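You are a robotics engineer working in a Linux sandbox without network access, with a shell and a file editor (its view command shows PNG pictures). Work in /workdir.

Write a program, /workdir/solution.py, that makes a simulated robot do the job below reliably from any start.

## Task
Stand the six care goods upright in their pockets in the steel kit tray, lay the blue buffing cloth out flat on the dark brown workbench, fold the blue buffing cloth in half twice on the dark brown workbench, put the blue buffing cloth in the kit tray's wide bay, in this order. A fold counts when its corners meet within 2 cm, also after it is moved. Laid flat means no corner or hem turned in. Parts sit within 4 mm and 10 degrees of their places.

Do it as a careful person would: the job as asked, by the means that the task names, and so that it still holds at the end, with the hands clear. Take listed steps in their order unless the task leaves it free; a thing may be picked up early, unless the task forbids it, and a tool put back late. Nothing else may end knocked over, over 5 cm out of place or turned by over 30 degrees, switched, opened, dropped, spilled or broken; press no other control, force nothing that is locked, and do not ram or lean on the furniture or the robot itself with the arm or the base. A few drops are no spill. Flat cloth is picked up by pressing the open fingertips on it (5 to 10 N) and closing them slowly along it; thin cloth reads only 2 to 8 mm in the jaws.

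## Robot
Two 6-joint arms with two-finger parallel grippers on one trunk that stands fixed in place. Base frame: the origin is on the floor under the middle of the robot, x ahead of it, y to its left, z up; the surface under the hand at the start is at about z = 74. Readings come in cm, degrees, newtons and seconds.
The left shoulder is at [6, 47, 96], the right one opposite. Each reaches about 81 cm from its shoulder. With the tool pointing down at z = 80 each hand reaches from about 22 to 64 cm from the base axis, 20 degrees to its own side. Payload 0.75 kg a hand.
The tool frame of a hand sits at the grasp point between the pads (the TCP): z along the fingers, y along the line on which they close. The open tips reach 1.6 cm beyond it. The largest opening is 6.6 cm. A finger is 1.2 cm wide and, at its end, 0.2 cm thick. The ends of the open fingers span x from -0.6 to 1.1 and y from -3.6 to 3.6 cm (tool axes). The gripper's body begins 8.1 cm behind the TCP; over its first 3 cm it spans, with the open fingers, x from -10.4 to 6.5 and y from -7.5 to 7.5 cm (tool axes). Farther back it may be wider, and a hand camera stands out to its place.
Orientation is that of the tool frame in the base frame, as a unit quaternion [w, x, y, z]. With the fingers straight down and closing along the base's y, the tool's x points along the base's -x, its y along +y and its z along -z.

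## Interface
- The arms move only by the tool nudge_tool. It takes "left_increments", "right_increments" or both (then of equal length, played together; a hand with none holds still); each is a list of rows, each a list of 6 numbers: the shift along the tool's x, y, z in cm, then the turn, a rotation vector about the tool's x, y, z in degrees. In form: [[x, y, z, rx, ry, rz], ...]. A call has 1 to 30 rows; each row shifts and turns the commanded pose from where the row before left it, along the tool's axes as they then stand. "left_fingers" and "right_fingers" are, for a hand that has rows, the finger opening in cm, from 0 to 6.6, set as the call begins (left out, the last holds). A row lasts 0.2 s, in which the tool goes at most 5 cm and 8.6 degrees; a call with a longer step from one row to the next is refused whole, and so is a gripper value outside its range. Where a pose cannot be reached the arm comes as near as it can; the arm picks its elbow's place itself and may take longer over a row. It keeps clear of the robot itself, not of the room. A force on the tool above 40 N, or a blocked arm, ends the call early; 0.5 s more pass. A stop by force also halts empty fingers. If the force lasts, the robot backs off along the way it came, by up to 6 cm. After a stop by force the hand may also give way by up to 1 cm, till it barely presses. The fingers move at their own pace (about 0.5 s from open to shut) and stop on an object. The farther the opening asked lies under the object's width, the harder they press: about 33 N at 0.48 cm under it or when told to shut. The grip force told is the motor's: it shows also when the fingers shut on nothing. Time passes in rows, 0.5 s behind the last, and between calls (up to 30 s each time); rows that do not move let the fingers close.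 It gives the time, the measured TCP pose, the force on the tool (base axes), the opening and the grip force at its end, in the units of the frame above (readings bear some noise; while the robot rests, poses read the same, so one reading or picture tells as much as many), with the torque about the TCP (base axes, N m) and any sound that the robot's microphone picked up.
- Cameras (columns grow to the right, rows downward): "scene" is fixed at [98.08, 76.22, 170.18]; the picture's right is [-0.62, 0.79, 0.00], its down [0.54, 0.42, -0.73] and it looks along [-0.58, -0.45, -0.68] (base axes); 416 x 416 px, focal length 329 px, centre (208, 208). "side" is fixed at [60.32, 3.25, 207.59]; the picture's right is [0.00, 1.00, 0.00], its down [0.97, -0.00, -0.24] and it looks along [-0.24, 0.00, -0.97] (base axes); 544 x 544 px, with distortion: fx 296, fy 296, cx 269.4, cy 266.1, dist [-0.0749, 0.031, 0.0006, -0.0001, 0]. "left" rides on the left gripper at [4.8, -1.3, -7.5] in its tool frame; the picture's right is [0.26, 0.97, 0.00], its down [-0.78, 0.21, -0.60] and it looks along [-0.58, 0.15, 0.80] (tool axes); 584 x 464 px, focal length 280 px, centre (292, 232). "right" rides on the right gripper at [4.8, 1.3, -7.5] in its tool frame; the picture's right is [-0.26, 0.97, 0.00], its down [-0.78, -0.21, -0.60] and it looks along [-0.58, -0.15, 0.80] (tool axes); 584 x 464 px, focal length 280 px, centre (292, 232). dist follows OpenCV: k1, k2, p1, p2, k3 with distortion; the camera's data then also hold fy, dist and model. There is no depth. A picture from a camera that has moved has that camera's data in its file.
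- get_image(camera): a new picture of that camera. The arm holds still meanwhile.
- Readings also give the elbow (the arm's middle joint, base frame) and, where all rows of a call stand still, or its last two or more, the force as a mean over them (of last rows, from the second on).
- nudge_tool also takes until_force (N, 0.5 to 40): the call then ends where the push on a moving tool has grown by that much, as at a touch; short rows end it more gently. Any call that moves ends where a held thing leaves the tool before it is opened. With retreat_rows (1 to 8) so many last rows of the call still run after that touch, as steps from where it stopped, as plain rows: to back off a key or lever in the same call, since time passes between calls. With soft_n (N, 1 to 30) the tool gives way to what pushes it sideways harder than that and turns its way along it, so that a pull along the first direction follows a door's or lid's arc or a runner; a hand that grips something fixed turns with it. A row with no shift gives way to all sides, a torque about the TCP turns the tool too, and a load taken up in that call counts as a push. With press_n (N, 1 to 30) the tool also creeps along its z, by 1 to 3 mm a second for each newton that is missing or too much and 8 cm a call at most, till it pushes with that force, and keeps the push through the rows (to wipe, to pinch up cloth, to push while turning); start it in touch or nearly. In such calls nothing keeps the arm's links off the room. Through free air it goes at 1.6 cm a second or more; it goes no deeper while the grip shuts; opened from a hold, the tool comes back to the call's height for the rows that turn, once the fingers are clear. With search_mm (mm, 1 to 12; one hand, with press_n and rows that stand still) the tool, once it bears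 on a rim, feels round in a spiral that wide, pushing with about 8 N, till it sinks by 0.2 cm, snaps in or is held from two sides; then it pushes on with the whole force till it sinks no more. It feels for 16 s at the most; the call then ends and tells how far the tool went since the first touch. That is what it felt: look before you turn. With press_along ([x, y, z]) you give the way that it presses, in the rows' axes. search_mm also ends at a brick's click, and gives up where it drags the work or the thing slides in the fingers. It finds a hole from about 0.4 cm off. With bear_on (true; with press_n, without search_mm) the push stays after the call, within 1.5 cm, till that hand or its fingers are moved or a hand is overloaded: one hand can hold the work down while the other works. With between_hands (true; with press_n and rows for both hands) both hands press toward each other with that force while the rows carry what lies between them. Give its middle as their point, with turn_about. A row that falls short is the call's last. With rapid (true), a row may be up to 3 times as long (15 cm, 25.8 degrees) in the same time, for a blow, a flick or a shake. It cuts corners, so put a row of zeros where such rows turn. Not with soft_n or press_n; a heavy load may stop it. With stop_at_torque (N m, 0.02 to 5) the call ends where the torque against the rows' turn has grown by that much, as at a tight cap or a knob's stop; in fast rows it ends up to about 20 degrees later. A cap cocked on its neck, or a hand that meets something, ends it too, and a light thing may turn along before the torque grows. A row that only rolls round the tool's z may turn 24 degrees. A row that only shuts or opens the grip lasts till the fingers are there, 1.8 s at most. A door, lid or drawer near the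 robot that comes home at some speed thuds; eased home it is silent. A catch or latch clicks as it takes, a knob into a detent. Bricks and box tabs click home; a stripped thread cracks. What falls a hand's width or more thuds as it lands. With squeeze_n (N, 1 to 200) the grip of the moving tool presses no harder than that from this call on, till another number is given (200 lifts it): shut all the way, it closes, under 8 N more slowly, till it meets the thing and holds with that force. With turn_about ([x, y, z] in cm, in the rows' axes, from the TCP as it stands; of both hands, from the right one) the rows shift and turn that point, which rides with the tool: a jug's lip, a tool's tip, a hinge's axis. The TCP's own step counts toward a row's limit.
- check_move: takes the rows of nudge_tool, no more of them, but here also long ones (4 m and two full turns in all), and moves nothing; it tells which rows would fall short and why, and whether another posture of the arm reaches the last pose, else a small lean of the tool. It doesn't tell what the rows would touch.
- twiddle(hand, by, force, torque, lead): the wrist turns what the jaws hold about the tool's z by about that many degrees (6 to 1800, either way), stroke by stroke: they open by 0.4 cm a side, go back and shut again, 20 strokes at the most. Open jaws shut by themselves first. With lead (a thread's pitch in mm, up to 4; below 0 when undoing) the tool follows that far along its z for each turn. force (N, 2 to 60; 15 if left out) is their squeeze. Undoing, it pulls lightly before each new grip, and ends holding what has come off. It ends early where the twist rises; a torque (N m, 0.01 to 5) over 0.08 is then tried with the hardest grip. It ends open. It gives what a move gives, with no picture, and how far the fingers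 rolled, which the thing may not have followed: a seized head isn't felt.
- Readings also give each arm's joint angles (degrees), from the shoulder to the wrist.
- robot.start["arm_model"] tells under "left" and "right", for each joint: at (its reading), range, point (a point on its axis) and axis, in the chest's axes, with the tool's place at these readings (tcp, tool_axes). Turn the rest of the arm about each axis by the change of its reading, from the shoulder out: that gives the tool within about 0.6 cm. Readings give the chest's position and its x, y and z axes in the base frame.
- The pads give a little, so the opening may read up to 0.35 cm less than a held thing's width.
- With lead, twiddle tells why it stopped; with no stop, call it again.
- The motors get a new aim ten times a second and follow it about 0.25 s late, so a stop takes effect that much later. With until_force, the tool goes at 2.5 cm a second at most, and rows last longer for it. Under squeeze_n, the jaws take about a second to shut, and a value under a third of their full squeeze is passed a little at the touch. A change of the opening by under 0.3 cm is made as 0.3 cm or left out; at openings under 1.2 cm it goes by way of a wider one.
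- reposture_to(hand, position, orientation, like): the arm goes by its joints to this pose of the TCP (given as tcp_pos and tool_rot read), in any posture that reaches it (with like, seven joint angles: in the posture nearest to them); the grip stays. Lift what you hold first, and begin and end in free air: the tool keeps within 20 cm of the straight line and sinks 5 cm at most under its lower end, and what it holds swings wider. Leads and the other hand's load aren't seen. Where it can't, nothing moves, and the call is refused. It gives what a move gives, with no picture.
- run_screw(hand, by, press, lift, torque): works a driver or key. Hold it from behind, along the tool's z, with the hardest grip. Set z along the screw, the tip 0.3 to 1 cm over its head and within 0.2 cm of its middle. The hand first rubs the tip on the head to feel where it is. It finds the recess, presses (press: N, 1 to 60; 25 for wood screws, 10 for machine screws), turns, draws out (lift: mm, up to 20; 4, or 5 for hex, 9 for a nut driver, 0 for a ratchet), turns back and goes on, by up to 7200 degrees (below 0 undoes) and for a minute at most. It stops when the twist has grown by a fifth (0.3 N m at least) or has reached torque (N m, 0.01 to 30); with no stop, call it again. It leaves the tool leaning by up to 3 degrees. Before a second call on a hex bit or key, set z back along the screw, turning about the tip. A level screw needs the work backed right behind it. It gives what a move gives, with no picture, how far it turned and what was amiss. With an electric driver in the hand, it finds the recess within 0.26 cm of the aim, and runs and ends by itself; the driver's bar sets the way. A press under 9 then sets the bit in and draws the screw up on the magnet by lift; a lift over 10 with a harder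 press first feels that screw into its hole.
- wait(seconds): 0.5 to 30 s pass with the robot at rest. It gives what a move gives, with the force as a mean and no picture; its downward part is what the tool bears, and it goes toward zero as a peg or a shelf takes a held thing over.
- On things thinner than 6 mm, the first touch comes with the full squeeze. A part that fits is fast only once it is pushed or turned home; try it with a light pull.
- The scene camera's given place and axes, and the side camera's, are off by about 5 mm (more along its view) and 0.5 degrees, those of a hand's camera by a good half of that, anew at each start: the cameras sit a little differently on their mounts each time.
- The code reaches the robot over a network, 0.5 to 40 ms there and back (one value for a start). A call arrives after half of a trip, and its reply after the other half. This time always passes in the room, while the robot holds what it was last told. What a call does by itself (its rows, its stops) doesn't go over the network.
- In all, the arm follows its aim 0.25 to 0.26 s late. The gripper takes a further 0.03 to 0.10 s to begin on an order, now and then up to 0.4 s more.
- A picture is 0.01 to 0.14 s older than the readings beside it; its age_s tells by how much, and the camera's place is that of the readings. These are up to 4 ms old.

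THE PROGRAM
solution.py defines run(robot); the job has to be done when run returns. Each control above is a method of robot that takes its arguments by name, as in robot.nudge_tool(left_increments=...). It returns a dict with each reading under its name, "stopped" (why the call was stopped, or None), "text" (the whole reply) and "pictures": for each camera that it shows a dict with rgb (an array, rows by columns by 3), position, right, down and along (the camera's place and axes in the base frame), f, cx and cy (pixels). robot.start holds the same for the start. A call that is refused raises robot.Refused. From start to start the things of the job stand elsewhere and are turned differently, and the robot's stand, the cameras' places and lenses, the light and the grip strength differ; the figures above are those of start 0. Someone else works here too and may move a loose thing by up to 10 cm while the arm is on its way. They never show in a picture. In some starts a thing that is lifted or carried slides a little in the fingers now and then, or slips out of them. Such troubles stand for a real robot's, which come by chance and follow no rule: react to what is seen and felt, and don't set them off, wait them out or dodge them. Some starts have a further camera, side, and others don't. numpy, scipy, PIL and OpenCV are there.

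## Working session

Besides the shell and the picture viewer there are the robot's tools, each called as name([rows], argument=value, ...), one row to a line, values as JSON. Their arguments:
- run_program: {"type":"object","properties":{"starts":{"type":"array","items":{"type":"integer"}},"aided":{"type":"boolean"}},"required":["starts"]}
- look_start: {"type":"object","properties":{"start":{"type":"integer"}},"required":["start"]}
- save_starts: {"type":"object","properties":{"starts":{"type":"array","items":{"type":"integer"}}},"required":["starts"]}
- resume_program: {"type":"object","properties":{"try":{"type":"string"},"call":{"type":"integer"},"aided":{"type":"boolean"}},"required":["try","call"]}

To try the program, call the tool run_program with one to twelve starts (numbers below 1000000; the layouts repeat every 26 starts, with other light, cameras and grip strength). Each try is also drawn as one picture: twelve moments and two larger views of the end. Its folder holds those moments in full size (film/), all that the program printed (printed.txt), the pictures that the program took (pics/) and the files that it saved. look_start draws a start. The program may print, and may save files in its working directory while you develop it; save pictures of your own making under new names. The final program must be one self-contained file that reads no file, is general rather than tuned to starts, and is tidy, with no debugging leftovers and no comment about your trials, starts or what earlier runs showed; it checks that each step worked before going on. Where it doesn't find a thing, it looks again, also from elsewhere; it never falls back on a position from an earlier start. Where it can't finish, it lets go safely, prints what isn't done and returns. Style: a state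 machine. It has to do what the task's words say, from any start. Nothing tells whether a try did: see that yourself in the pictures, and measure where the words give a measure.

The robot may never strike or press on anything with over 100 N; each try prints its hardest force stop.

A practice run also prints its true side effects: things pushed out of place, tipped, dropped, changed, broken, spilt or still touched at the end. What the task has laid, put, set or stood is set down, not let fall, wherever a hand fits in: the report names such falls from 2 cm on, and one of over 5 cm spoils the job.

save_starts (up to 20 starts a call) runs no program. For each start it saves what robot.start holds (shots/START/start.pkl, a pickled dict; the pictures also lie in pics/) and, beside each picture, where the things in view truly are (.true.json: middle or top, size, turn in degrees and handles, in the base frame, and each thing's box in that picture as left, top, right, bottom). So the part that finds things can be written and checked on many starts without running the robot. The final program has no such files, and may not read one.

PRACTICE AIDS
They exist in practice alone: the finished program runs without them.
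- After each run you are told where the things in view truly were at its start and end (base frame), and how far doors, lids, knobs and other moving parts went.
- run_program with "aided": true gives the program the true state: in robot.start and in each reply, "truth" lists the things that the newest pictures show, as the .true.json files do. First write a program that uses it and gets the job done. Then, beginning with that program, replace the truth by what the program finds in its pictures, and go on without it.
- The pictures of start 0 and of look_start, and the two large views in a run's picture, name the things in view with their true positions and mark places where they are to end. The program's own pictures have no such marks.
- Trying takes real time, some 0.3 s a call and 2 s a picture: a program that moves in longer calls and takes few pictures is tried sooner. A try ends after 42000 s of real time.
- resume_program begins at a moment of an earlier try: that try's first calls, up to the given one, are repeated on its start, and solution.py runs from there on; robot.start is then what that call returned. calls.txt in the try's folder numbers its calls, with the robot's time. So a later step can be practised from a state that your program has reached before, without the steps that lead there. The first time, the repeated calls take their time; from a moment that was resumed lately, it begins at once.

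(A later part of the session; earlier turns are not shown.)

```bash
cd /workdir && cat src/i_lay.py && cat src/dev3.py
```

```text
# ---------------------------------------------------------------- where and how to lay the cloth

def slant(arm, points, ahead=None):
    """Roughly the sine of the lean with which a hand reaches points on the bench, leaning outward or along `ahead`."""
    reach = points[..., :2] - arm.shoulder[:2]
    distance = np.linalg.norm(reach, axis=-1)
    along = distance if ahead is None else np.abs((reach * ahead[..., :2]).sum(-1))
    spare = 55.0 ** 2 - distance ** 2 + along ** 2
    return np.maximum(along - np.sqrt(np.abs(spare)) * np.sign(spare), 0) / 21.6


class Berths:
    """The places and headings at which a shape might be laid on the bench, each with its cost.

    In a berth's frame y runs along the shape, to the left, and the hands lay it along x, moving the `way` given by a sign."""

    def __init__(self, world, depth, length, hang, yaw=0.0):
        grid = np.meshgrid(np.arange(28, 62, 1.5), np.arange(-40, 36, 1.5), yaw + np.arange(-36, 37, 6.0), (1, -1), (7.5, 4.0))
        self.x, self.y, self.yaw, self.way, self.drag = (values.ravel() for values in grid)
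        self.world, self.depth, self.hang = world, depth, hang
        self.ahead = np.column_stack([np.cos(np.radians(self.yaw)), np.sin(np.radians(self.yaw))])
        self.left = self.ahead[:, ::-1] * (-1, 1)
        self.end = self.way * (depth / 2 - 1.6)
        self.start = self.end - self.way * (hang + self.drag)
        self.cost = ((self.yaw - yaw) / 40) ** 2 + (7.5 - self.drag) / 3
        across = np.linspace(-length / 2, length / 2, 9)
        room = np.min([on_chart(world.room, self.at(x, y)) for x in np.linspace(-depth / 2, depth / 2, 5) for y in across], 0)
        self.cost += 0.4 * over(4.0, room) ** 2 + 1e3 * (room < 0.8)
        self.keep_clear([self.start - 2 * self.way], across, 2.0)
        for place in world.cramped:
            self.cost += 2 * np.exp(-(np.hypot(self.x - place[0], self.y - place[1]) / 4) ** 2)

    def at(self, x, y):
        return np.column_stack([self.x, self.y]) + self.ahead * np.reshape(x, (-1, 1)) + self.left * np.reshape(y, (-1, 1))

    def keep_clear(self, xs, ys, margin):
        """Charge for points that come near to what stands on the bench."""
        gap = np.min([on_chart(self.world.to_any, self.at(x, y)) for x in xs for y in ys], 0)
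        self.cost += 0.5 * over(margin + 1.5, gap) ** 2 + 1e3 * (gap < margin - 1.5)

    def mind_bin(self, x, y):
        """Charge for a hand at a point whose body may come near to the bin."""
        self.cost += 0.25 * over(12.5, on_chart(self.world.to_bin, self.at(x, y))) ** 2

    def reach(self, arm, x, y, weight, ahead=None):
        """The cost of a hand's coming to a point."""
        points = self.at(x, y)
        sine = slant(arm, points, ahead)
        near = over(25.5, points[:, 0]) + over(26, np.linalg.norm(points - arm.shoulder[:2], axis=1))
        return weight * sine ** 2 + 100 * over(sine, 0.72) + near * min(weight, 4) / 4

    def carried_by(self, arms, span, weight):
        for arm in arms:
            y = arm.sign * span / 2
            self.cost += self.reach(arm, self.start, y, 1.0) + self.reach(arm, self.end, y, weight)
            self.mind_bin(self.end, y)

    def best(self, cost=0.0, count=14):
        """The cheapest berths that differ from each other."""
        cost = self.cost + cost
        for _ in range(count):
            i = cost.argmin()
            if cost[i] > 200:
                return
            frame = Pose(vec(self.x[i], self.y[i], BENCH), about_z(self.yaw[i]))
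            yield Lay(frame, self.way[i], self.start[i], self.end[i], self.hang, cost[i])
            near = np.hypot(self.x - self.x[i], self.y - self.y[i]) + np.abs(self.yaw - self.yaw[i]) / 4 < 2.9
            cost = np.where(near & (self.way == self.way[i]), np.inf, cost)


class Lay(collections.namedtuple("Lay", "frame way start end hang cost")):
    """The hanging cloth is lowered along a slope, so that its lower edge lands first and trails."""

    SHARES = (0.1, 0.25, 0.5, 0.75, 0.9, 1.0)

    def station(self, carry, x, height, span):
        spin = wrap(heading(self.frame.R[:, 1] if len(carry.arms) > 1 else self.way * self.frame.R[:, 0]) - heading(carry.line))
        return vec(*self.frame.apply((x, 0, height)), spin, span)

    def lifting(self, carry, span):
        start = self.station(carry, self.start, self.hang + 3.5, span)
        between = carry.station + (start - carry.station) * vec(0.25, 0.25, 0.7, 0.25, 0.0)
        return [carry.station + vec(0, 0, 4, 0, 0), between, start]

    def lowering(self, carry, span):
        return [self.station(carry, self.start + share * (self.end - self.start), 1.2 + (self.hang - 1.2) * (1 - share ** 1.3), span)
                for share in self.SHARES]

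    def ironing(self, carry, span):
        """For each hand, the pinch with which it lands, sweeping its corner out, and the one at which its parted fingers end."""
        strokes, ahead = [], self.way * self.frame.R[:, 0]
        station = self.lowering(carry, span)[-2]
        for held, tip in zip(carry.pinches, carry.tips(station)):
            outward, onward = (unit(tip - station[:3]), 2.3 * ahead) if len(carry.arms) > 1 else (ahead, 0)
            landed = Pinch(held.world, held.arm, tip - SWEEP * outward + onward, held.yaw + station[3])
            strokes.append((landed, landed.shifted(SWEEP * outward + landed.sideways(outward) * SPREAD / 2 + 2.2 * ahead)))
        return strokes


def pinches_near(world, sheet, arm, place, hem):
    """The best few pinches near a place on the outline that have both fingertips on the cloth, with their costs.

    Fingers that close along the `hem` leave the least of it to turn over, and along the weave they hold best."""
    centres = place + box_points(*[np.arange(-8, 8, 0.25)] * 2, (0,))
    distances, found = np.linalg.norm(centres - place, axis=1), {90: [], -90: []}
    for askew in np.arange(-90, 90, 22.5):
        closing = about_z(askew) @ hem
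        inside = np.min([on_chart(sheet.depth, centres + side * closing) for side in (-SPREAD / 2 - 0.7, 0, SPREAD / 2 + 0.7)], 0)
        far = distances + 100 * (inside < 1.1)
        awkward = far.min() / 2 + abs(askew) / 60 + 2.2 * sheet.across_weave(place, closing)
        for facing in found:
            pinch = Pinch(world, arm, centres[far.argmin()], heading(closing) + facing)
            found[facing].append((pinch.cost + awkward, pinch))
    cost = lambda entry: entry[0]
    return sorted([entry for own in found.values() for entry in sorted(own, key=cost)[:2] if cost(entry) < 50], key=cost)


def pinch_pairs(options, count=8):
    """The best pairs of pinches, from two lists with costs, at which the arms keep clear of each other."""
    pairs = sorted(itertools.product(*options), key=lambda pair: pair[0][0] + pair[1][0])
    apart = lambda a, b: min(arms_apart({a.arm: first, b.arm: second}) for first, second in
                             ((a.joints, b.joints), (a.lookout_joints, b.joints), (a.joints, b.lookout_joints)))
    return itertools.islice(((a, b) for (_, a), (_, b) in pairs if apart(a, b) > 2.5), count)


def continuous(pinches):
    """Whether a hand can slide from each of the pinches on to the next."""
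    return all(pinch.joints is not None for pinch in pinches) and np.abs(np.diff([pinch.joints for pinch in pinches], axis=0)).max() < 8


def folding_pinches(world, arm, middle, frame):
    """The pinches, with their costs, that a hand can make at the middle of the flat cloth's short hem."""
    pinches = [Pinch(world, arm, middle - 2 * arm.sign * frame.R[:, 1], heading(frame.R[:, 0]) + facing, 25.0) for facing in (-90, 90)]
    return [(pinch.cost, pinch) for pinch in pinches if np.isfinite(pinch.cost)]


def long_hems(sheet, shunned):
    """Pairs of the outline's tips that may end a long hem that lies on top, with how doubtful each is, the likeliest first."""
    found = []
    for a, b in itertools.combinations(sheet.tips(), 2):
        flaws = [tip.flaw + min(min(angle_between(leg, unit(other.place - tip.place)) for leg in tip.legs) / 30, 1)
                 for tip, other in ((a, b), (b, a))]
        shortfall = LENGTH - norm(a.place - b.place)
        doubt = 0.6 * sum(flaws) + min(flaws) + max((shortfall / 4.5) ** 2, -shortfall) + 6 * (1 - sheet.alignment(a.place, b.place))
        repeated = shunned is not None and norm((a.place + b.place) / 2 - shunned) < 8
        found.append((doubt + 3 * repeated, a.place, b.place))
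    return sorted(found, key=lambda entry: entry[0])


def far_ends(sheet):
    """The two points of the outline that are the farthest apart."""
    distances = spatial.distance.cdist(sheet.outline, sheet.outline)
    return [sheet.outline[i] for i in np.unravel_index(distances.argmax(), distances.shape)]


Spreading = collections.namedtuple("Spreading", "ends carry lay least most")


def plan_spreading(world, arms, sheet, ends, is_hem, turn_over=False):
    """How to take the cloth at two ends, stretch it and lay it down again, or None.

    Held by a diagonal, its other two corners then show. Held by a long hem it lies flat, if it keeps the same face up;
    if it is turned over, the held hem stays folded back."""
    left, right = arms
    berths = Berths(world, WIDTH, LENGTH, 26.0) if is_hem else Berths(world, 23.5, 47.0, 22.0)
    berths.carried_by(arms, 31.5 if is_hem else 39.0, 3.0)
    if is_hem:
        berths.cost += sum(berths.reach(arm, 0, arm.sign * 17.4, 6.0, berths.left) for arm in arms)
        berths.mind_bin(0, -17.4)
    else:
        berths.cost += np.min([berths.reach(arm, -berths.way * 9.5, arm.sign * 5, 4.0) for arm in arms], 0)
    foldable = lambda lay: not is_hem or all(folding_pinches(world, arm, lay.frame.apply((0, arm.sign * y, 0)), lay.frame)
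                                             for arm in arms for y in (LENGTH / 2 - 1, LENGTH / 2 + 1))
    for ends in sorted((ends, ends[::-1]), key=lambda pair: sum(norm(end - arm.shoulder) ** 2 for end, arm in zip(pair, arms))):
        hem = unit(ends[0] - ends[1])
        leading = np.sign((ends[0] - sheet.outline.mean(0)) @ np.cross(hem, UP)) * (-1 if turn_over else 1)
        for pinches in pinch_pairs([pinches_near(world, sheet, arm, end, hem) for arm, end in zip(arms, ends)]):
            carry = Carry(pinches)
            least, most = (carry.station[4] - 5.0, LENGTH - 5.5) if is_hem else (max(carry.station[4] - 5.0, 24.0), 43.0)
            lays = berths.best(1e3 * (berths.way != leading), 40) if is_hem else berths.best(7.0 * (berths.way < 0), 16)
            for lay in itertools.islice(filter(foldable, lays), 12):
                if all(pinch.joints is not None for stroke in lay.ironing(carry, most - 3) for pinch in stroke if is_hem) \
                        and all(carry.passable(world, lay.lifting(carry, least) + lay.lowering(carry, span)) for span in (least, most)):
                    return Spreading(ends, carry, lay, least, most)
    return None


class Drawing:
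    """Plans how one hand draws the cloth out long across the bench."""

    def __init__(self, world, arms):
        self.world, self.arms = world, arms
        self.berths = berths = Berths(world, 40.0, 22.0, 35.0, 90.0)
        berths.cost += sum(berths.reach(arm, 19 * arm.sign, 0, 4.0) for arm in arms)
        berths.mind_bin(-19, 0)

    def lay_for(self, carry):
        berths, arm = self.berths, carry.arms[0]
        cost = berths.reach(arm, berths.start, 0, 1.0) + berths.reach(arm, berths.end, 0, 6.0, berths.left)
        spin = wrap(berths.yaw + 90 * (berths.way - 1) - heading(carry.line))
        return next((lay for lay in berths.best(cost + np.abs(spin) / 120, 8)
                     if carry.passable(self.world, high_lifting(carry, lay) + lay.lowering(carry, 0))), None)

    def hold_for(self, sheet, places):
        """The first of the places near which a hand can take the cloth, and the carry that does; or None."""
        for place in places:
            near = sheet.outline[np.linalg.norm(sheet.outline - place, axis=1) < 10]
            inward = unit((near - place).sum(0) + sheet.outline.mean(0) - place + vec(0.01, 0, 0))
            for arm in sorted(self.arms, key=lambda arm: norm(place - arm.shoulder)):
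                for _, pinch in pinches_near(self.world, sheet, arm, place, inward)[:3]:
                    carry = Carry([pinch], pinch.point + 20 * inward)
                    if self.lay_for(carry):
                        return place, carry
        return None


def high_lifting(carry, lay):
    """Stations that lift the cloth straight up before they take it anywhere."""
    start = lay.station(carry, lay.start, lay.hang + 3, 0)
    return [carry.station + vec(0, 0, lay.hang + 6, 0, 0), start + vec(0, 0, 5, 0, 0), start]


def plan_sweeping(world, arms, sheet, corner, inward, missing):
    """How a hand strokes outward over a turned corner while the other pins the cloth in line behind it: their pinches, or None."""
    (arm, other), ear = arms, corner + missing / 2 * inward
    for askew, far in itertools.product((0, 15, -15, 30, -30), (24, 30)):
        way = about_z(askew) @ inward
        points, place = ear + np.linspace(missing + 3, -missing / 2 - 3, 10)[:, None] * way, ear + far * way
        strokes = [[Pinch(world, arm, point, heading(ear - arm.shoulder) + facing) for point in points] for facing in (0, 50, -50, 100, -100)]
        pins = [Pinch(world, other, place, heading(place - other.shoulder) + facing) for facing in (0, 50, -50)]
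        for stroke, pin in itertools.product(filter(continuous, strokes), pins):
            if on_chart(sheet.depth, place) > 3 and np.isfinite(pin.cost) and arms_apart({arm: stroke[0].joints, other: pin.joints}) > 3:
                return stroke, pin
    return None


def face_grips(world, arms, corner, inward, side, sizes, askews):
    """The face grips at a corner that the first of the arms has reach and room for, each with its joints when it is in."""
    arm = arms[0]
    for askew, stroker, facing in itertools.product(askews, arms, (90 * arm.sign, -90 * arm.sign)):
        grip = FaceGrip(world, arm, stroker, corner, inward, side, *sizes, facing, askew)
        joints = grip.joints_when_in()
        if joints is not None:
            yield grip, joints


def folding_over(grip, corner):
    """The poses that roll a strip's gripped end over and draw it onto the corner at the other end, and those that leave it.

    The hand stays so low that the cloth to either side of it stands up instead of flopping over."""
    along = unit(corner - grip.corner)
    side = unit(grip.side - along * (grip.side @ along))
    half = norm(corner - grip.corner) / 2
    crease, run = corner - grip.inset * side - half * along, half - grip.depth + V.get("over", 0.2)
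    stations = ((-0.9, 3.6, 38), (-0.76, 5.2, 5), (-0.46, 5.5, -25), (0, 5.0, -22), (0.44, 4.7, -22), (0.82, 3.7, -22), (0.97, 2.6, -27), (1, 1.2, -40))
    beyond = crease + (run + 3.3) * along
    return ([grip.pose(crease + share * run * along + height * UP, roll) for share, height, roll in stations],
            [grip.pose(beyond + 2.8 * UP, -28), grip.pose(beyond + 10 * UP, -10)])


def plan_second_fold(world, arm, corners, side):
    """The grip with which the right hand folds a strip from one open corner onto the other, or None."""
    for grip, joints in face_grips(world, [arm], corners[0], unit(corners[1] - corners[0]), side, (7.6, V.get("depth2", 1.7), V.get("span2", 3.3)), (0, 10, -10)):
        if passage(world, joints, [[pose] for pose in itertools.chain([grip.shut()], *folding_over(grip, corners[1]))]):
            return grip
    return None


def plan_first_fold(world, arms, sheet):
    """How to take the flat cloth by the middles of its short hems and lay it down as a strip, or None."""
    left, right = arms
    frame = sheet.rectangle()[0]
    middles = [(sheet.corner(1, arm.sign)[0] + sheet.corner(-1, arm.sign)[0]) / 2 for arm in arms]
    options = [folding_pinches(world, arm, middle, frame) for arm, middle in zip(arms, middles)]
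    berths = Berths(world, WIDTH / 2, LENGTH, 14.5)
    berths.carried_by(arms, LENGTH - 4, 6.0)
    end, hem = LENGTH / 2, -berths.way * WIDTH / 4
    wrist = lambda arm, x, y: np.linalg.norm(berths.at(x, y) - arm.shoulder[:2], axis=1)
    berths.cost += 0.15 * over(wrist(right, 0, end + 8.5), 55.5) ** 2 + 0.15 * over(wrist(right, 0, -end - 17), 53) ** 2
    berths.cost += 0.05 * over(wrist(left, hem * 0.3, end + 13), 52) ** 2 + berths.reach(left, hem * 0.3, end - 1.4, 3.0, berths.left)
    berths.cost += 1.5 * (berths.way < 0) + 3 * (berths.drag < 7)
    for sign, offset in ((1, 0.3 * hem), (-1, 0 * hem)):
        berths.keep_clear([offset + x for x in (-6.5, 2, 10.4)], (sign * (end + 10), sign * (end + 15.5)), 1.5)
    for plan_on, pinches in itertools.product((plan_stowing_cloth, plan_dragging), pinch_pairs(options, 2)):
        carry = Carry(pinches)
        for lay in berths.best(count=20):
            side = -lay.way * lay.frame.R[:, 0]
            corners = [lay.frame.apply((0, y, 0)) + side * WIDTH / 4 for y in (-end, end)]
            span = carry.station[4]
            if carry.passable(world, lay.lifting(carry, span) + lay.lowering(carry, span)) \
                    and plan_second_fold(world, right, corners, side) \
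                    and plan_on(world, arms, corners[1], -lay.frame.R[:, 1], side):
                return middles, carry, lay
    return None


Stowing = collections.namedtuple("Stowing", "spin carrying laying leaving")


def stowing(grip, way, roll):
    """The poses that carry the folded cloth to the tray's bay, lay it in and leave it.

    The far end lands first and trails. At the last the hand swerves, so that the loose corners trail too and cannot tuck under."""
    tray = grip.world.tray
    spin = wrap(heading(way * tray.R[:, 1]) - heading(grip.inward))
    inward, side = about_z(spin) @ grip.inward, about_z(spin) @ grip.side
    hem = tray.apply((BAY, 0, FLOOR)) - 8.7 * inward + (7.3 - grip.inset) * side
    at = lambda behind, aside, height, lean=roll: grip.pose(hem + (grip.depth + behind) * inward + aside * side + height * UP, lean, spin)
    stations = ((21, -3.6, 21), (19, -3.0, 18.7), (15, -1.6, 15.5), (11, -0.2, 12), (6.5, 1.4, 8.3), (3, 2.1, 5), (1.2, 1.5, 3.2), (0.3, 0.6, 2), (0, 0, 1.3))
    high = grip.hem + 30 * UP + 8 * grip.way
    across = flat(at(*stations[0]).apply(FINGERTIP) - high)
    carrying = [grip.pose(grip.hem + 6 * UP + 4 * grip.way, 45), grip.pose(grip.hem + 15 * UP + 7 * grip.way, 35)]
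    carrying += [grip.pose(high + share * across, 35, share * spin) for share in np.linspace(0, 1, 7)]
    return Stowing(spin, carrying, [at(*station) for station in stations], [at(-1.5, 0, 3), at(-2.6, 0, 5.5, 0.8 * roll), at(-2.6, 0, 12, 0.3 * roll)])


def plan_stowing_cloth(world, arms, corner, inward, side, inset=5.5):
    """The left hand's grip on the folded cloth and how it takes it to the bay, or None."""
    for grip, joints in face_grips(world, arms, corner, inward, side, (inset, V.get('depth4', 2.1), 2.6), (0, 12)):
        for roll, way in itertools.product((35, 27, 19), sorted((1, -1), key=lambda way: -way * world.tray.R[:, 1] @ inward)):
            plan = stowing(grip, way, roll)
            if passage(world, joints, [[pose] for pose in [grip.shut()] + plan.carrying + plan.laying + plan.leaving], 0.1, 1.4):
                P('  way', way, 'roll', roll)
                return grip, plan
    return None


def plan_dragging(world, arms, corner, inward, side):
    """How a hand, bearing on the folded cloth's middle, slides it to where it can be taken: the pinches on the way, or None."""
    arm_of = lambda along, across: along * QUARTER[1] / 2 * inward + across * QUARTER[0] / 2 * side
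    middle, (left, right) = corner + arm_of(1, -1), arms
    berths = Berths(world, *QUARTER, 0.0)
    turns = wrap(berths.yaw - 90 - heading(inward))
    wrist = np.linalg.norm(berths.at(0, QUARTER[1] / 2 + 14) - left.shoulder[:2], axis=1)
    berths.keep_clear((-9, 0, 9), QUARTER[1] / 2 + vec(10, 15.5), 2.0)
    cost = 0.1 * over(wrist, 50) ** 2 + 0.1 * over(30, wrist) ** 2 + berths.reach(right, 0, -3, 6.0) + 1e3 * (berths.way < 0)
    for lay in berths.best(cost + np.hypot(berths.x - middle[0], berths.y - middle[1]) / 10 + np.abs(turns) / 60, 20):
        shift, spin = lay.frame.p - middle, wrap(heading(-lay.frame.R[:, 1]) - heading(inward))
        shares = np.linspace(0, 1, int(max(norm(shift), abs(spin) / 6)) + 3)
        swept = [middle + share * shift + about_z(share * spin) @ arm_of(*signs) for share in shares for signs in itertools.product((-1, 0, 1), repeat=2)]
        room = on_chart(world.room, np.array(swept))
        if room.min() >= min(room[:9].min(), 1.0) - 0.4 \
                and plan_stowing_cloth(world, arms, lay.frame.p + about_z(spin) @ (corner - middle), about_z(spin) @ inward, about_z(spin) @ side):
            for arm, yaw in itertools.product((right, left), heading(inward) + vec(0, 180, 90, -90)):
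                pinches = [Pinch(world, arm, middle + share * shift, yaw + share * spin) for share in shares]
                if continuous(pinches) and np.isfinite(pinches[0].cost):
                    return pinches
    return None


import pickle, time
LOG=[]; OUT=open('out.txt','w'); T0=time.time(); WHY=collections.Counter()
np.set_printoptions(linewidth=200,suppress=True,precision=2,legacy='1.25')
class Spy:
    def __init__(s,r): s.r=r; s.start=r.start; s.Refused=r.Refused; s.clock=r.start.get('clock',0); s.truth=r.start.get('truth'); s.n=0; s.last=r.start; s.aided='truth' in r.start; SPY.append(s)
    def __getattr__(s,name):
        def call(**k):
            try: r=getattr(s.r,name)(**k)
            except s.Refused as e: P('REFUSED',name,str(e)[:200]); s.n+=1; raise
            s.n+=1; s.clock=r.get('clock',s.clock); s.truth=r.get('truth',s.truth); s.aided|='truth' in r
            if 'clock' in r: s.last=r
            extra={k:v for k,v in r.items() if k not in ('text','pictures','truth','stopped','clock','chest position','chest axes') and not k.startswith(('left_','right_')) and 'joints allow' not in k and 'stops so far' not in k}
            if extra and name!='get_image': P('EXTRA',name,str(extra)[:400])
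            if r.get('stopped'): P('STOPPED',name,r['stopped'])
            return r
        return call
V={}; SPY=[]; JOBS=[]; GAUGE=[np.zeros(3)]
def P(*a): print('[%d %.0fs]'%(SPY[0].n,SPY[0].clock),*a,file=OUT,flush=True)
def true(name): return [t for t in (SPY[0].truth or []) if name in t['name']]
def CLOTH(tag,grip=None):
    if not SPY[0].aided: return
    cams=JOBS[0].body.fixed_cameras
    if grip is not None: JOBS[0].body.look(grip.arm); LOG[-1]['tag']=tag; cams=[None]+cams
    if tag=='decide': cams=[None]+cams
    TRUTH.clear()
    for cam in cams:
        if cam: SPY[0].get_image(camera=cam)
        if true('blue'): break
    else: return P('TRUE',tag,'not seen')
    t=true('blue')[0]; tr=true('steel kit tray')
    if tr: GAUGE[0]=flat(JOBS[0].world.tray.p-tr[0]['centre'])
    c=np.array(t['own_corners'])+GAUGE[0]; d=np.sort(spatial.distance.pdist(c)); h=np.sort(spatial.distance.pdist(c[:,:2]))
    TRUTH[:]=[d,t]
    if tag in('down','FINAL','hang'):
        l=JOBS[0].world.tray.local(c); P('TRUE',tag,'x',(l[:,0]-BAY).round(1),'y',l[:,1].round(1),'z',(c[:,2]-FLOOR).round(1),'top',t['top_z'],'max %.1f'%d[-1])
    elif grip is None: P('TRUE',tag,'open',t['lies_open'],'top',t['top_z'],(c-BENCH*UP).round(1).tolist(),'gaps',d.round(1),'level %.1f'%h[-1])
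    else: P('TRUE',tag,'in',((c-grip.hem)@grip.inward).round(1),'side',((c-grip.hem)@grip.side).round(1),'z',(c[:,2]-BENCH).round(1),'top',t['top_z'],'max %.1f'%d[-1])
VIEWS=[]; TRUTH=[]; OPT=eval('dict(%s)'%open('/workdir/opts.txt').read())
def EXTRA(job,point,tag='bay',ds=(26,30,34),clear=87):
    a=job.left; qs=list(itertools.islice(a.viewpoints(point,ds,clear),24)); got=qs[:1]
    while qs and len(got)<3: got.append(max(qs,key=lambda q:min(norm(a.camera_at(q)[0].p-a.camera_at(g)[0].p) for g in got)))
    for q in got: job.body.travel(a,q,fingers=OPEN); job.body.look(a); LOG[-1]['tag']=tag
_decide=ClothJob.decide
def decide(s):
    r=_decide(s); P('VERDICT',r.__name__)
    if OPT.get('spots') and s.done>1:
        f,size=s.sheet.rectangle()
        if s.done==2:
            for a in s.arms:
                q=next(a.viewpoints(f.apply((0,a.sign*13,0.5)),(24,28,32),81),None); s.body.park(s.body.other(a))
                if q is not None: s.body.travel(a,q,fingers=OPEN); s.body.look(a); LOG[-1]['tag']='strip'
        else: s.body.park(s.right); EXTRA(s,f.p+UP,'quarter',(22,26,30),82)
    if TRUTH and OPT.get('gate'):
        d,t=TRUTH
        if r.__name__=='fold_again' and d[1]>2.3: P('GATE strip'); s.done=0; r=s.spread
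        if r.__name__=='stow' and d[-1]>3.2: P('GATE quarter'); s.done=0; r=s.pull
    return None if OPT.get('once') and r.__name__ in('spread','pull') and s.attempts['first fold'] else r
ClothJob.decide=decide
_add=Sheet.add
def add(s,v):
    if not s.sharpness.any(): VIEWS.clear()
    VIEWS.append(v); _add(s,v)
Sheet.add=add
def SHOW(job):
    sheet=job.sheet; im=np.zeros(BENCH_CHART.shape+(3,),np.uint8); best=np.zeros(BENCH_CHART.shape)
    for v in VIEWS:
        s=sharpness(v,CLOTH_POINTS); b=s>best; im[b]=sample(v.rgb,v.project(CLOTH_POINTS))[b]; best[b]=s[b]
    im=(255*(im/255.)**0.7).astype(np.uint8)
    for t in sheet.tips(): cv2.circle(im,tuple(np.round(BENCH_CHART.cells(t.place)).astype(int).tolist()),4,(255,0,0),1)
    im=cv2.getRectSubPix(im,(260,300),tuple(map(float,BENCH_CHART.cells(sheet.outline.mean(0))))).transpose(1,0,2)[::-1,::-1]
    cv2.imwrite('sheet_%04d.jpg'%SPY[0].n,np.ascontiguousarray(im[:,:,::-1])); P('  views',len(VIEWS))
_look=Body.look
def look(self,arm):
    v=_look(self,arm); v.n=SPY[0].n
    LOG.append(dict(n=SPY[0].n,side=arm.side,q=arm.q.copy(),pose=(v.pose.p,v.pose.R),mount=(arm.mount.p,arm.mount.R),opening=arm.opening,truth=SPY[0].truth,errors=arm.errors.copy(),tint=v.bench_tint))
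    return v
Body.look=look
def dump(**k): pickle.dump(dict(log=LOG,start={a:b for a,b in SPY[0].start.items() if a!='pictures'},**k),open('log.pkl','wb'))
def bare_view(v):
    for k in ('smooth','shade','tint','tint_bounds','rgb'): v.__dict__.pop(k,None)
    v.likenesses={}; return v
class Saver(pickle.Pickler):
    def persistent_id(s,o):
        if isinstance(o,type) and globals().get(o.__name__) is o and o.__module__==Pose.__module__: return ('cls',o.__name__)
        if isinstance(o,Spy): return ('robot',)
        if isinstance(o,Kind): return ('kind',o.name)
        if isinstance(o,np.ndarray) and o.shape[:2]==(464,584) and o.dtype==np.float32: return ('none',)
class Loader(pickle.Unpickler):
    def persistent_load(s,p): return None if p[0]=='none' else globals()[p[1]] if p[0]=='cls' else SPY[0] if p[0]=='robot' else KINDS[p[1]]
def mark(r): return [r['clock']]+list(r['left_tcp_pos'])+list(r['right_tcp_pos'])
def keep(job,state):
    import gzip
    with gzip.open('ck_%d.pkz'%SPY[0].n,'wb',1) as f:
        pickle.dump(dict(n=SPY[0].n,mark=mark(SPY[0].last),state=state),f); Saver(f).dump(job)
    P('KEPT',state)
def opener(f):
    import gzip
    return gzip.open(f,'rb') if f.endswith('z') else open(f,'rb')
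def revive():
    import glob
    m=np.array(mark(SPY[0].start)); best=[]
    for f in glob.glob('/workdir/runs/*/ck_*.pk?'):
        h=pickle.load(opener(f)); d=np.abs(np.array(h['mark'])-m); best.append((d[0]*0.05+d[1:].sum(),f))
    d,f=min(best,key=lambda b:(round(b[0],2),[-ord(c) for c in b[1]]))
    with opener(f) as fh: h=pickle.load(fh); job=Loader(fh).load()
    (job.world.__dict__).setdefault('cramped',[]); job.__dict__.setdefault('holds',[]); hasattr(job,'hands') and (job.hands.__dict__.setdefault('calibration',job.job.calibration), job.hands.__dict__.setdefault('blanks',{}), job.hands.__dict__.setdefault('pinches',{}), job.__dict__.setdefault('missed',False), job.__dict__.setdefault('swept',{}), job.sheet and job.sheet.__dict__.setdefault('height',0.2)); SPY[0].n=h['n']; P('REVIVED',f,'%.2f'%d,h['state']); job.body.note(SPY[0].start)
    if d>1.0:
        for arm in job.body.arms: job.body.synchronise(arm)
    return job,h['state']
KEEP={'chart_bench','fold_once','fold_again','stow','spread','groom','pull'}
def drive(job,state):
    while state:
        if state.__name__ in KEEP: keep(job,state.__name__)
        if state.__name__ in('spread','pull','turn_over') and time.time()-T0>OPT.get('real',1e9): return P('TIME')
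        if state.__name__=='choose' and (not OPT.get('goods',1) or OPT.get('goods')=='auto' and job.world.tray.p[1]>39): return
        if state.__name__ in OPT.get('stop',()): return
        WHY.clear(); t=time.time()
        try: state=state()
        except Exception as trouble:
            import traceback; P('TROUBLE',state.__name__,trouble if isinstance(trouble,Trouble) else 'Error '+traceback.format_exc()); state=job.recover(state)
        if WHY: P('  why',dict(WHY))
Machine.run=drive
def variant():
    L=open('/workdir/variants.txt').read().strip().split('\n'); open('/workdir/variants.txt','w').write('\n'.join(L[1:]+L[:1])); P('VARIANT',L[0]); return eval('dict(%s)'%L[0])
def main(robot):
    if robot.start['clock']<1:
        job=Job(robot); JOBS.append(job); job.run(job.wake); state='finish'
    else:
        job,state=revive(); JOBS.append(job); V.update(variant())
        for k in V:
            if k.isupper() and len(k)>1: setattr(FaceGrip,k,V[k])
    if isinstance(job,Job):
        job=ClothJob(job); state='chart_bench'
    job.run(getattr(job,V.get('state',state))); g=job.job; g.run(g.survey); g.run(g.withdraw); P('END',job.done,g.undone(),dict(job.attempts))
def run(robot):
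    robot=Spy(robot)
    try: main(robot)
    except Exception:
        import traceback; P(traceback.format_exc()); print('EXC')
    P('real',time.time()-T0)
    dump()
```

```bash
cd /workdir && cat ed.py && cat mk.sh && ls exp | tail -20 && sed -n 1,187p src/a_base.py | grep -n "def \|class " && grep -n "def box_points" -A4 src/a_base.py && grep -n "def sample" -A8 src/*.py | head -30
```

```text
def sub(f,a,b,n=1):
    f=f if '.' in f else __import__('glob').glob('/workdir/src/%s_*.py'%f)[0]
    s=open(f).read(); assert a in s,(f,a); open(f,'w').write(s.replace(a,b) if n==0 else s.replace(a,b,n))
def between(f,a,b,new):
    f=f if '.' in f else __import__('glob').glob('/workdir/src/%s_*.py'%f)[0]
    s=open(f).read(); i=s.index(a); j=s.index(b,i) if b else len(s); open(f,'w').write(s[:i]+new+s[j:])
#!/bin/bash
cat "$@" > solution.py; python3 -c "import ast;ast.parse(open('solution.py').read())"
h2.py
h3.py
k1.py
p1.py
p2.py
q1.py
q2.py
q3.py
r1.py
r2.py
r3.py
r4.py
r5.py
r6.py
s1.py
t1.py
t2.py
u1.py
v1.py
w1.py
21:def vec(*values):
25:def unit(v):
30:def norm(v):
34:def flat(point):
38:def wrap(angle, period=360.0):
42:def heading(v):
46:def direction(angle):
50:def turn(rotvec):
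55:def turn_of(matrix):
60:def about_z(angle):
64:def from_quaternion(q):
68:def to_quaternion(matrix):
73:def pointing_down(yaw, lean=0.0, lean_to=None):
79:class Pose:
82:    def __init__(self, p, R):
86:    def __matmul__(self, other):
89:    def inverse(self):
92:    def apply(self, points):
95:    def local(self, points):
98:    def shifted(self, shift):
101:    def moved(self, twist):
105:    def twist_to(self, other):
108:    def toward(self, other, share):
112:class Kinematics:
115:    def __init__(self, model, chest):
129:    def chain(self, q):
139:    def forward(self, q):
142:    def jacobian(self, q):
147:    def inverse(self, pose, seed):
159:    def posture(self, wrists):
172:    def solve(self, pose, seed):
```

```bash
cd /workdir && grep -n "def box_points" -A4 src/*.py && grep -n "def sample" -A8 src/b_cam.py src/d_tray.py; grep -n "def sample" src/*.py; grep -n "def on_chart" -A6 src/*.py; grep -n "def cells" -A4 src/*.py; grep -n "^sample\|sample =" src/*.py
```

```text
src/c_arm.py:13:def box_points(xs, ys, zs):
src/c_arm.py-14-    return np.array([(x, y, z) for x in xs for y in ys for z in zs], float)
src/c_arm.py-15-
src/c_arm.py-16-
src/c_arm.py-17-def finger_points(side, opening):
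src/b_cam.py:150:def sample(image, pixels):
src/b_cam.py-151-    """Values of an image at an array of pixels, interpolated."""
src/b_cam.py-152-    pixels = np.asarray(pixels, np.float32)
src/b_cam.py-153-    grid = pixels.reshape(-1, pixels.shape[-2], 2)
src/b_cam.py-154-    values = cv2.remap(image, grid, None, cv2.INTER_LINEAR, borderMode=cv2.BORDER_CONSTANT)
src/b_cam.py-155-    return values.reshape(pixels.shape[:-1] + image.shape[2:])
src/b_cam.py-156-
src/b_cam.py-157-
src/b_cam.py-158-def profiles(image, pixels, normals, reach):
src/b_cam.py:150:def sample(image, pixels):
src/f_plan.py:28:def on_chart(chart, points):
src/f_plan.py-29-    """Values of a chart of the bench under the points."""
src/f_plan.py-30-    index = np.clip(np.round(BENCH_CHART.cells(points)), 0, np.array(BENCH_CHART.shape[::-1]) - 1).astype(int)
src/f_plan.py-31-    return chart[index[..., 1], index[..., 0]]
src/f_plan.py-32-
src/f_plan.py-33-
src/f_plan.py-34-class World:
src/b_cam.py:139:    def cells(self, points):
src/b_cam.py-140-        return (np.asarray(points, float)[..., :2] - self.low) / self.cell
src/b_cam.py-141-
src/b_cam.py-142-    def places(self, cells):
src/b_cam.py-143-        return self.low + np.asarray(cells, float) * self.cell
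```

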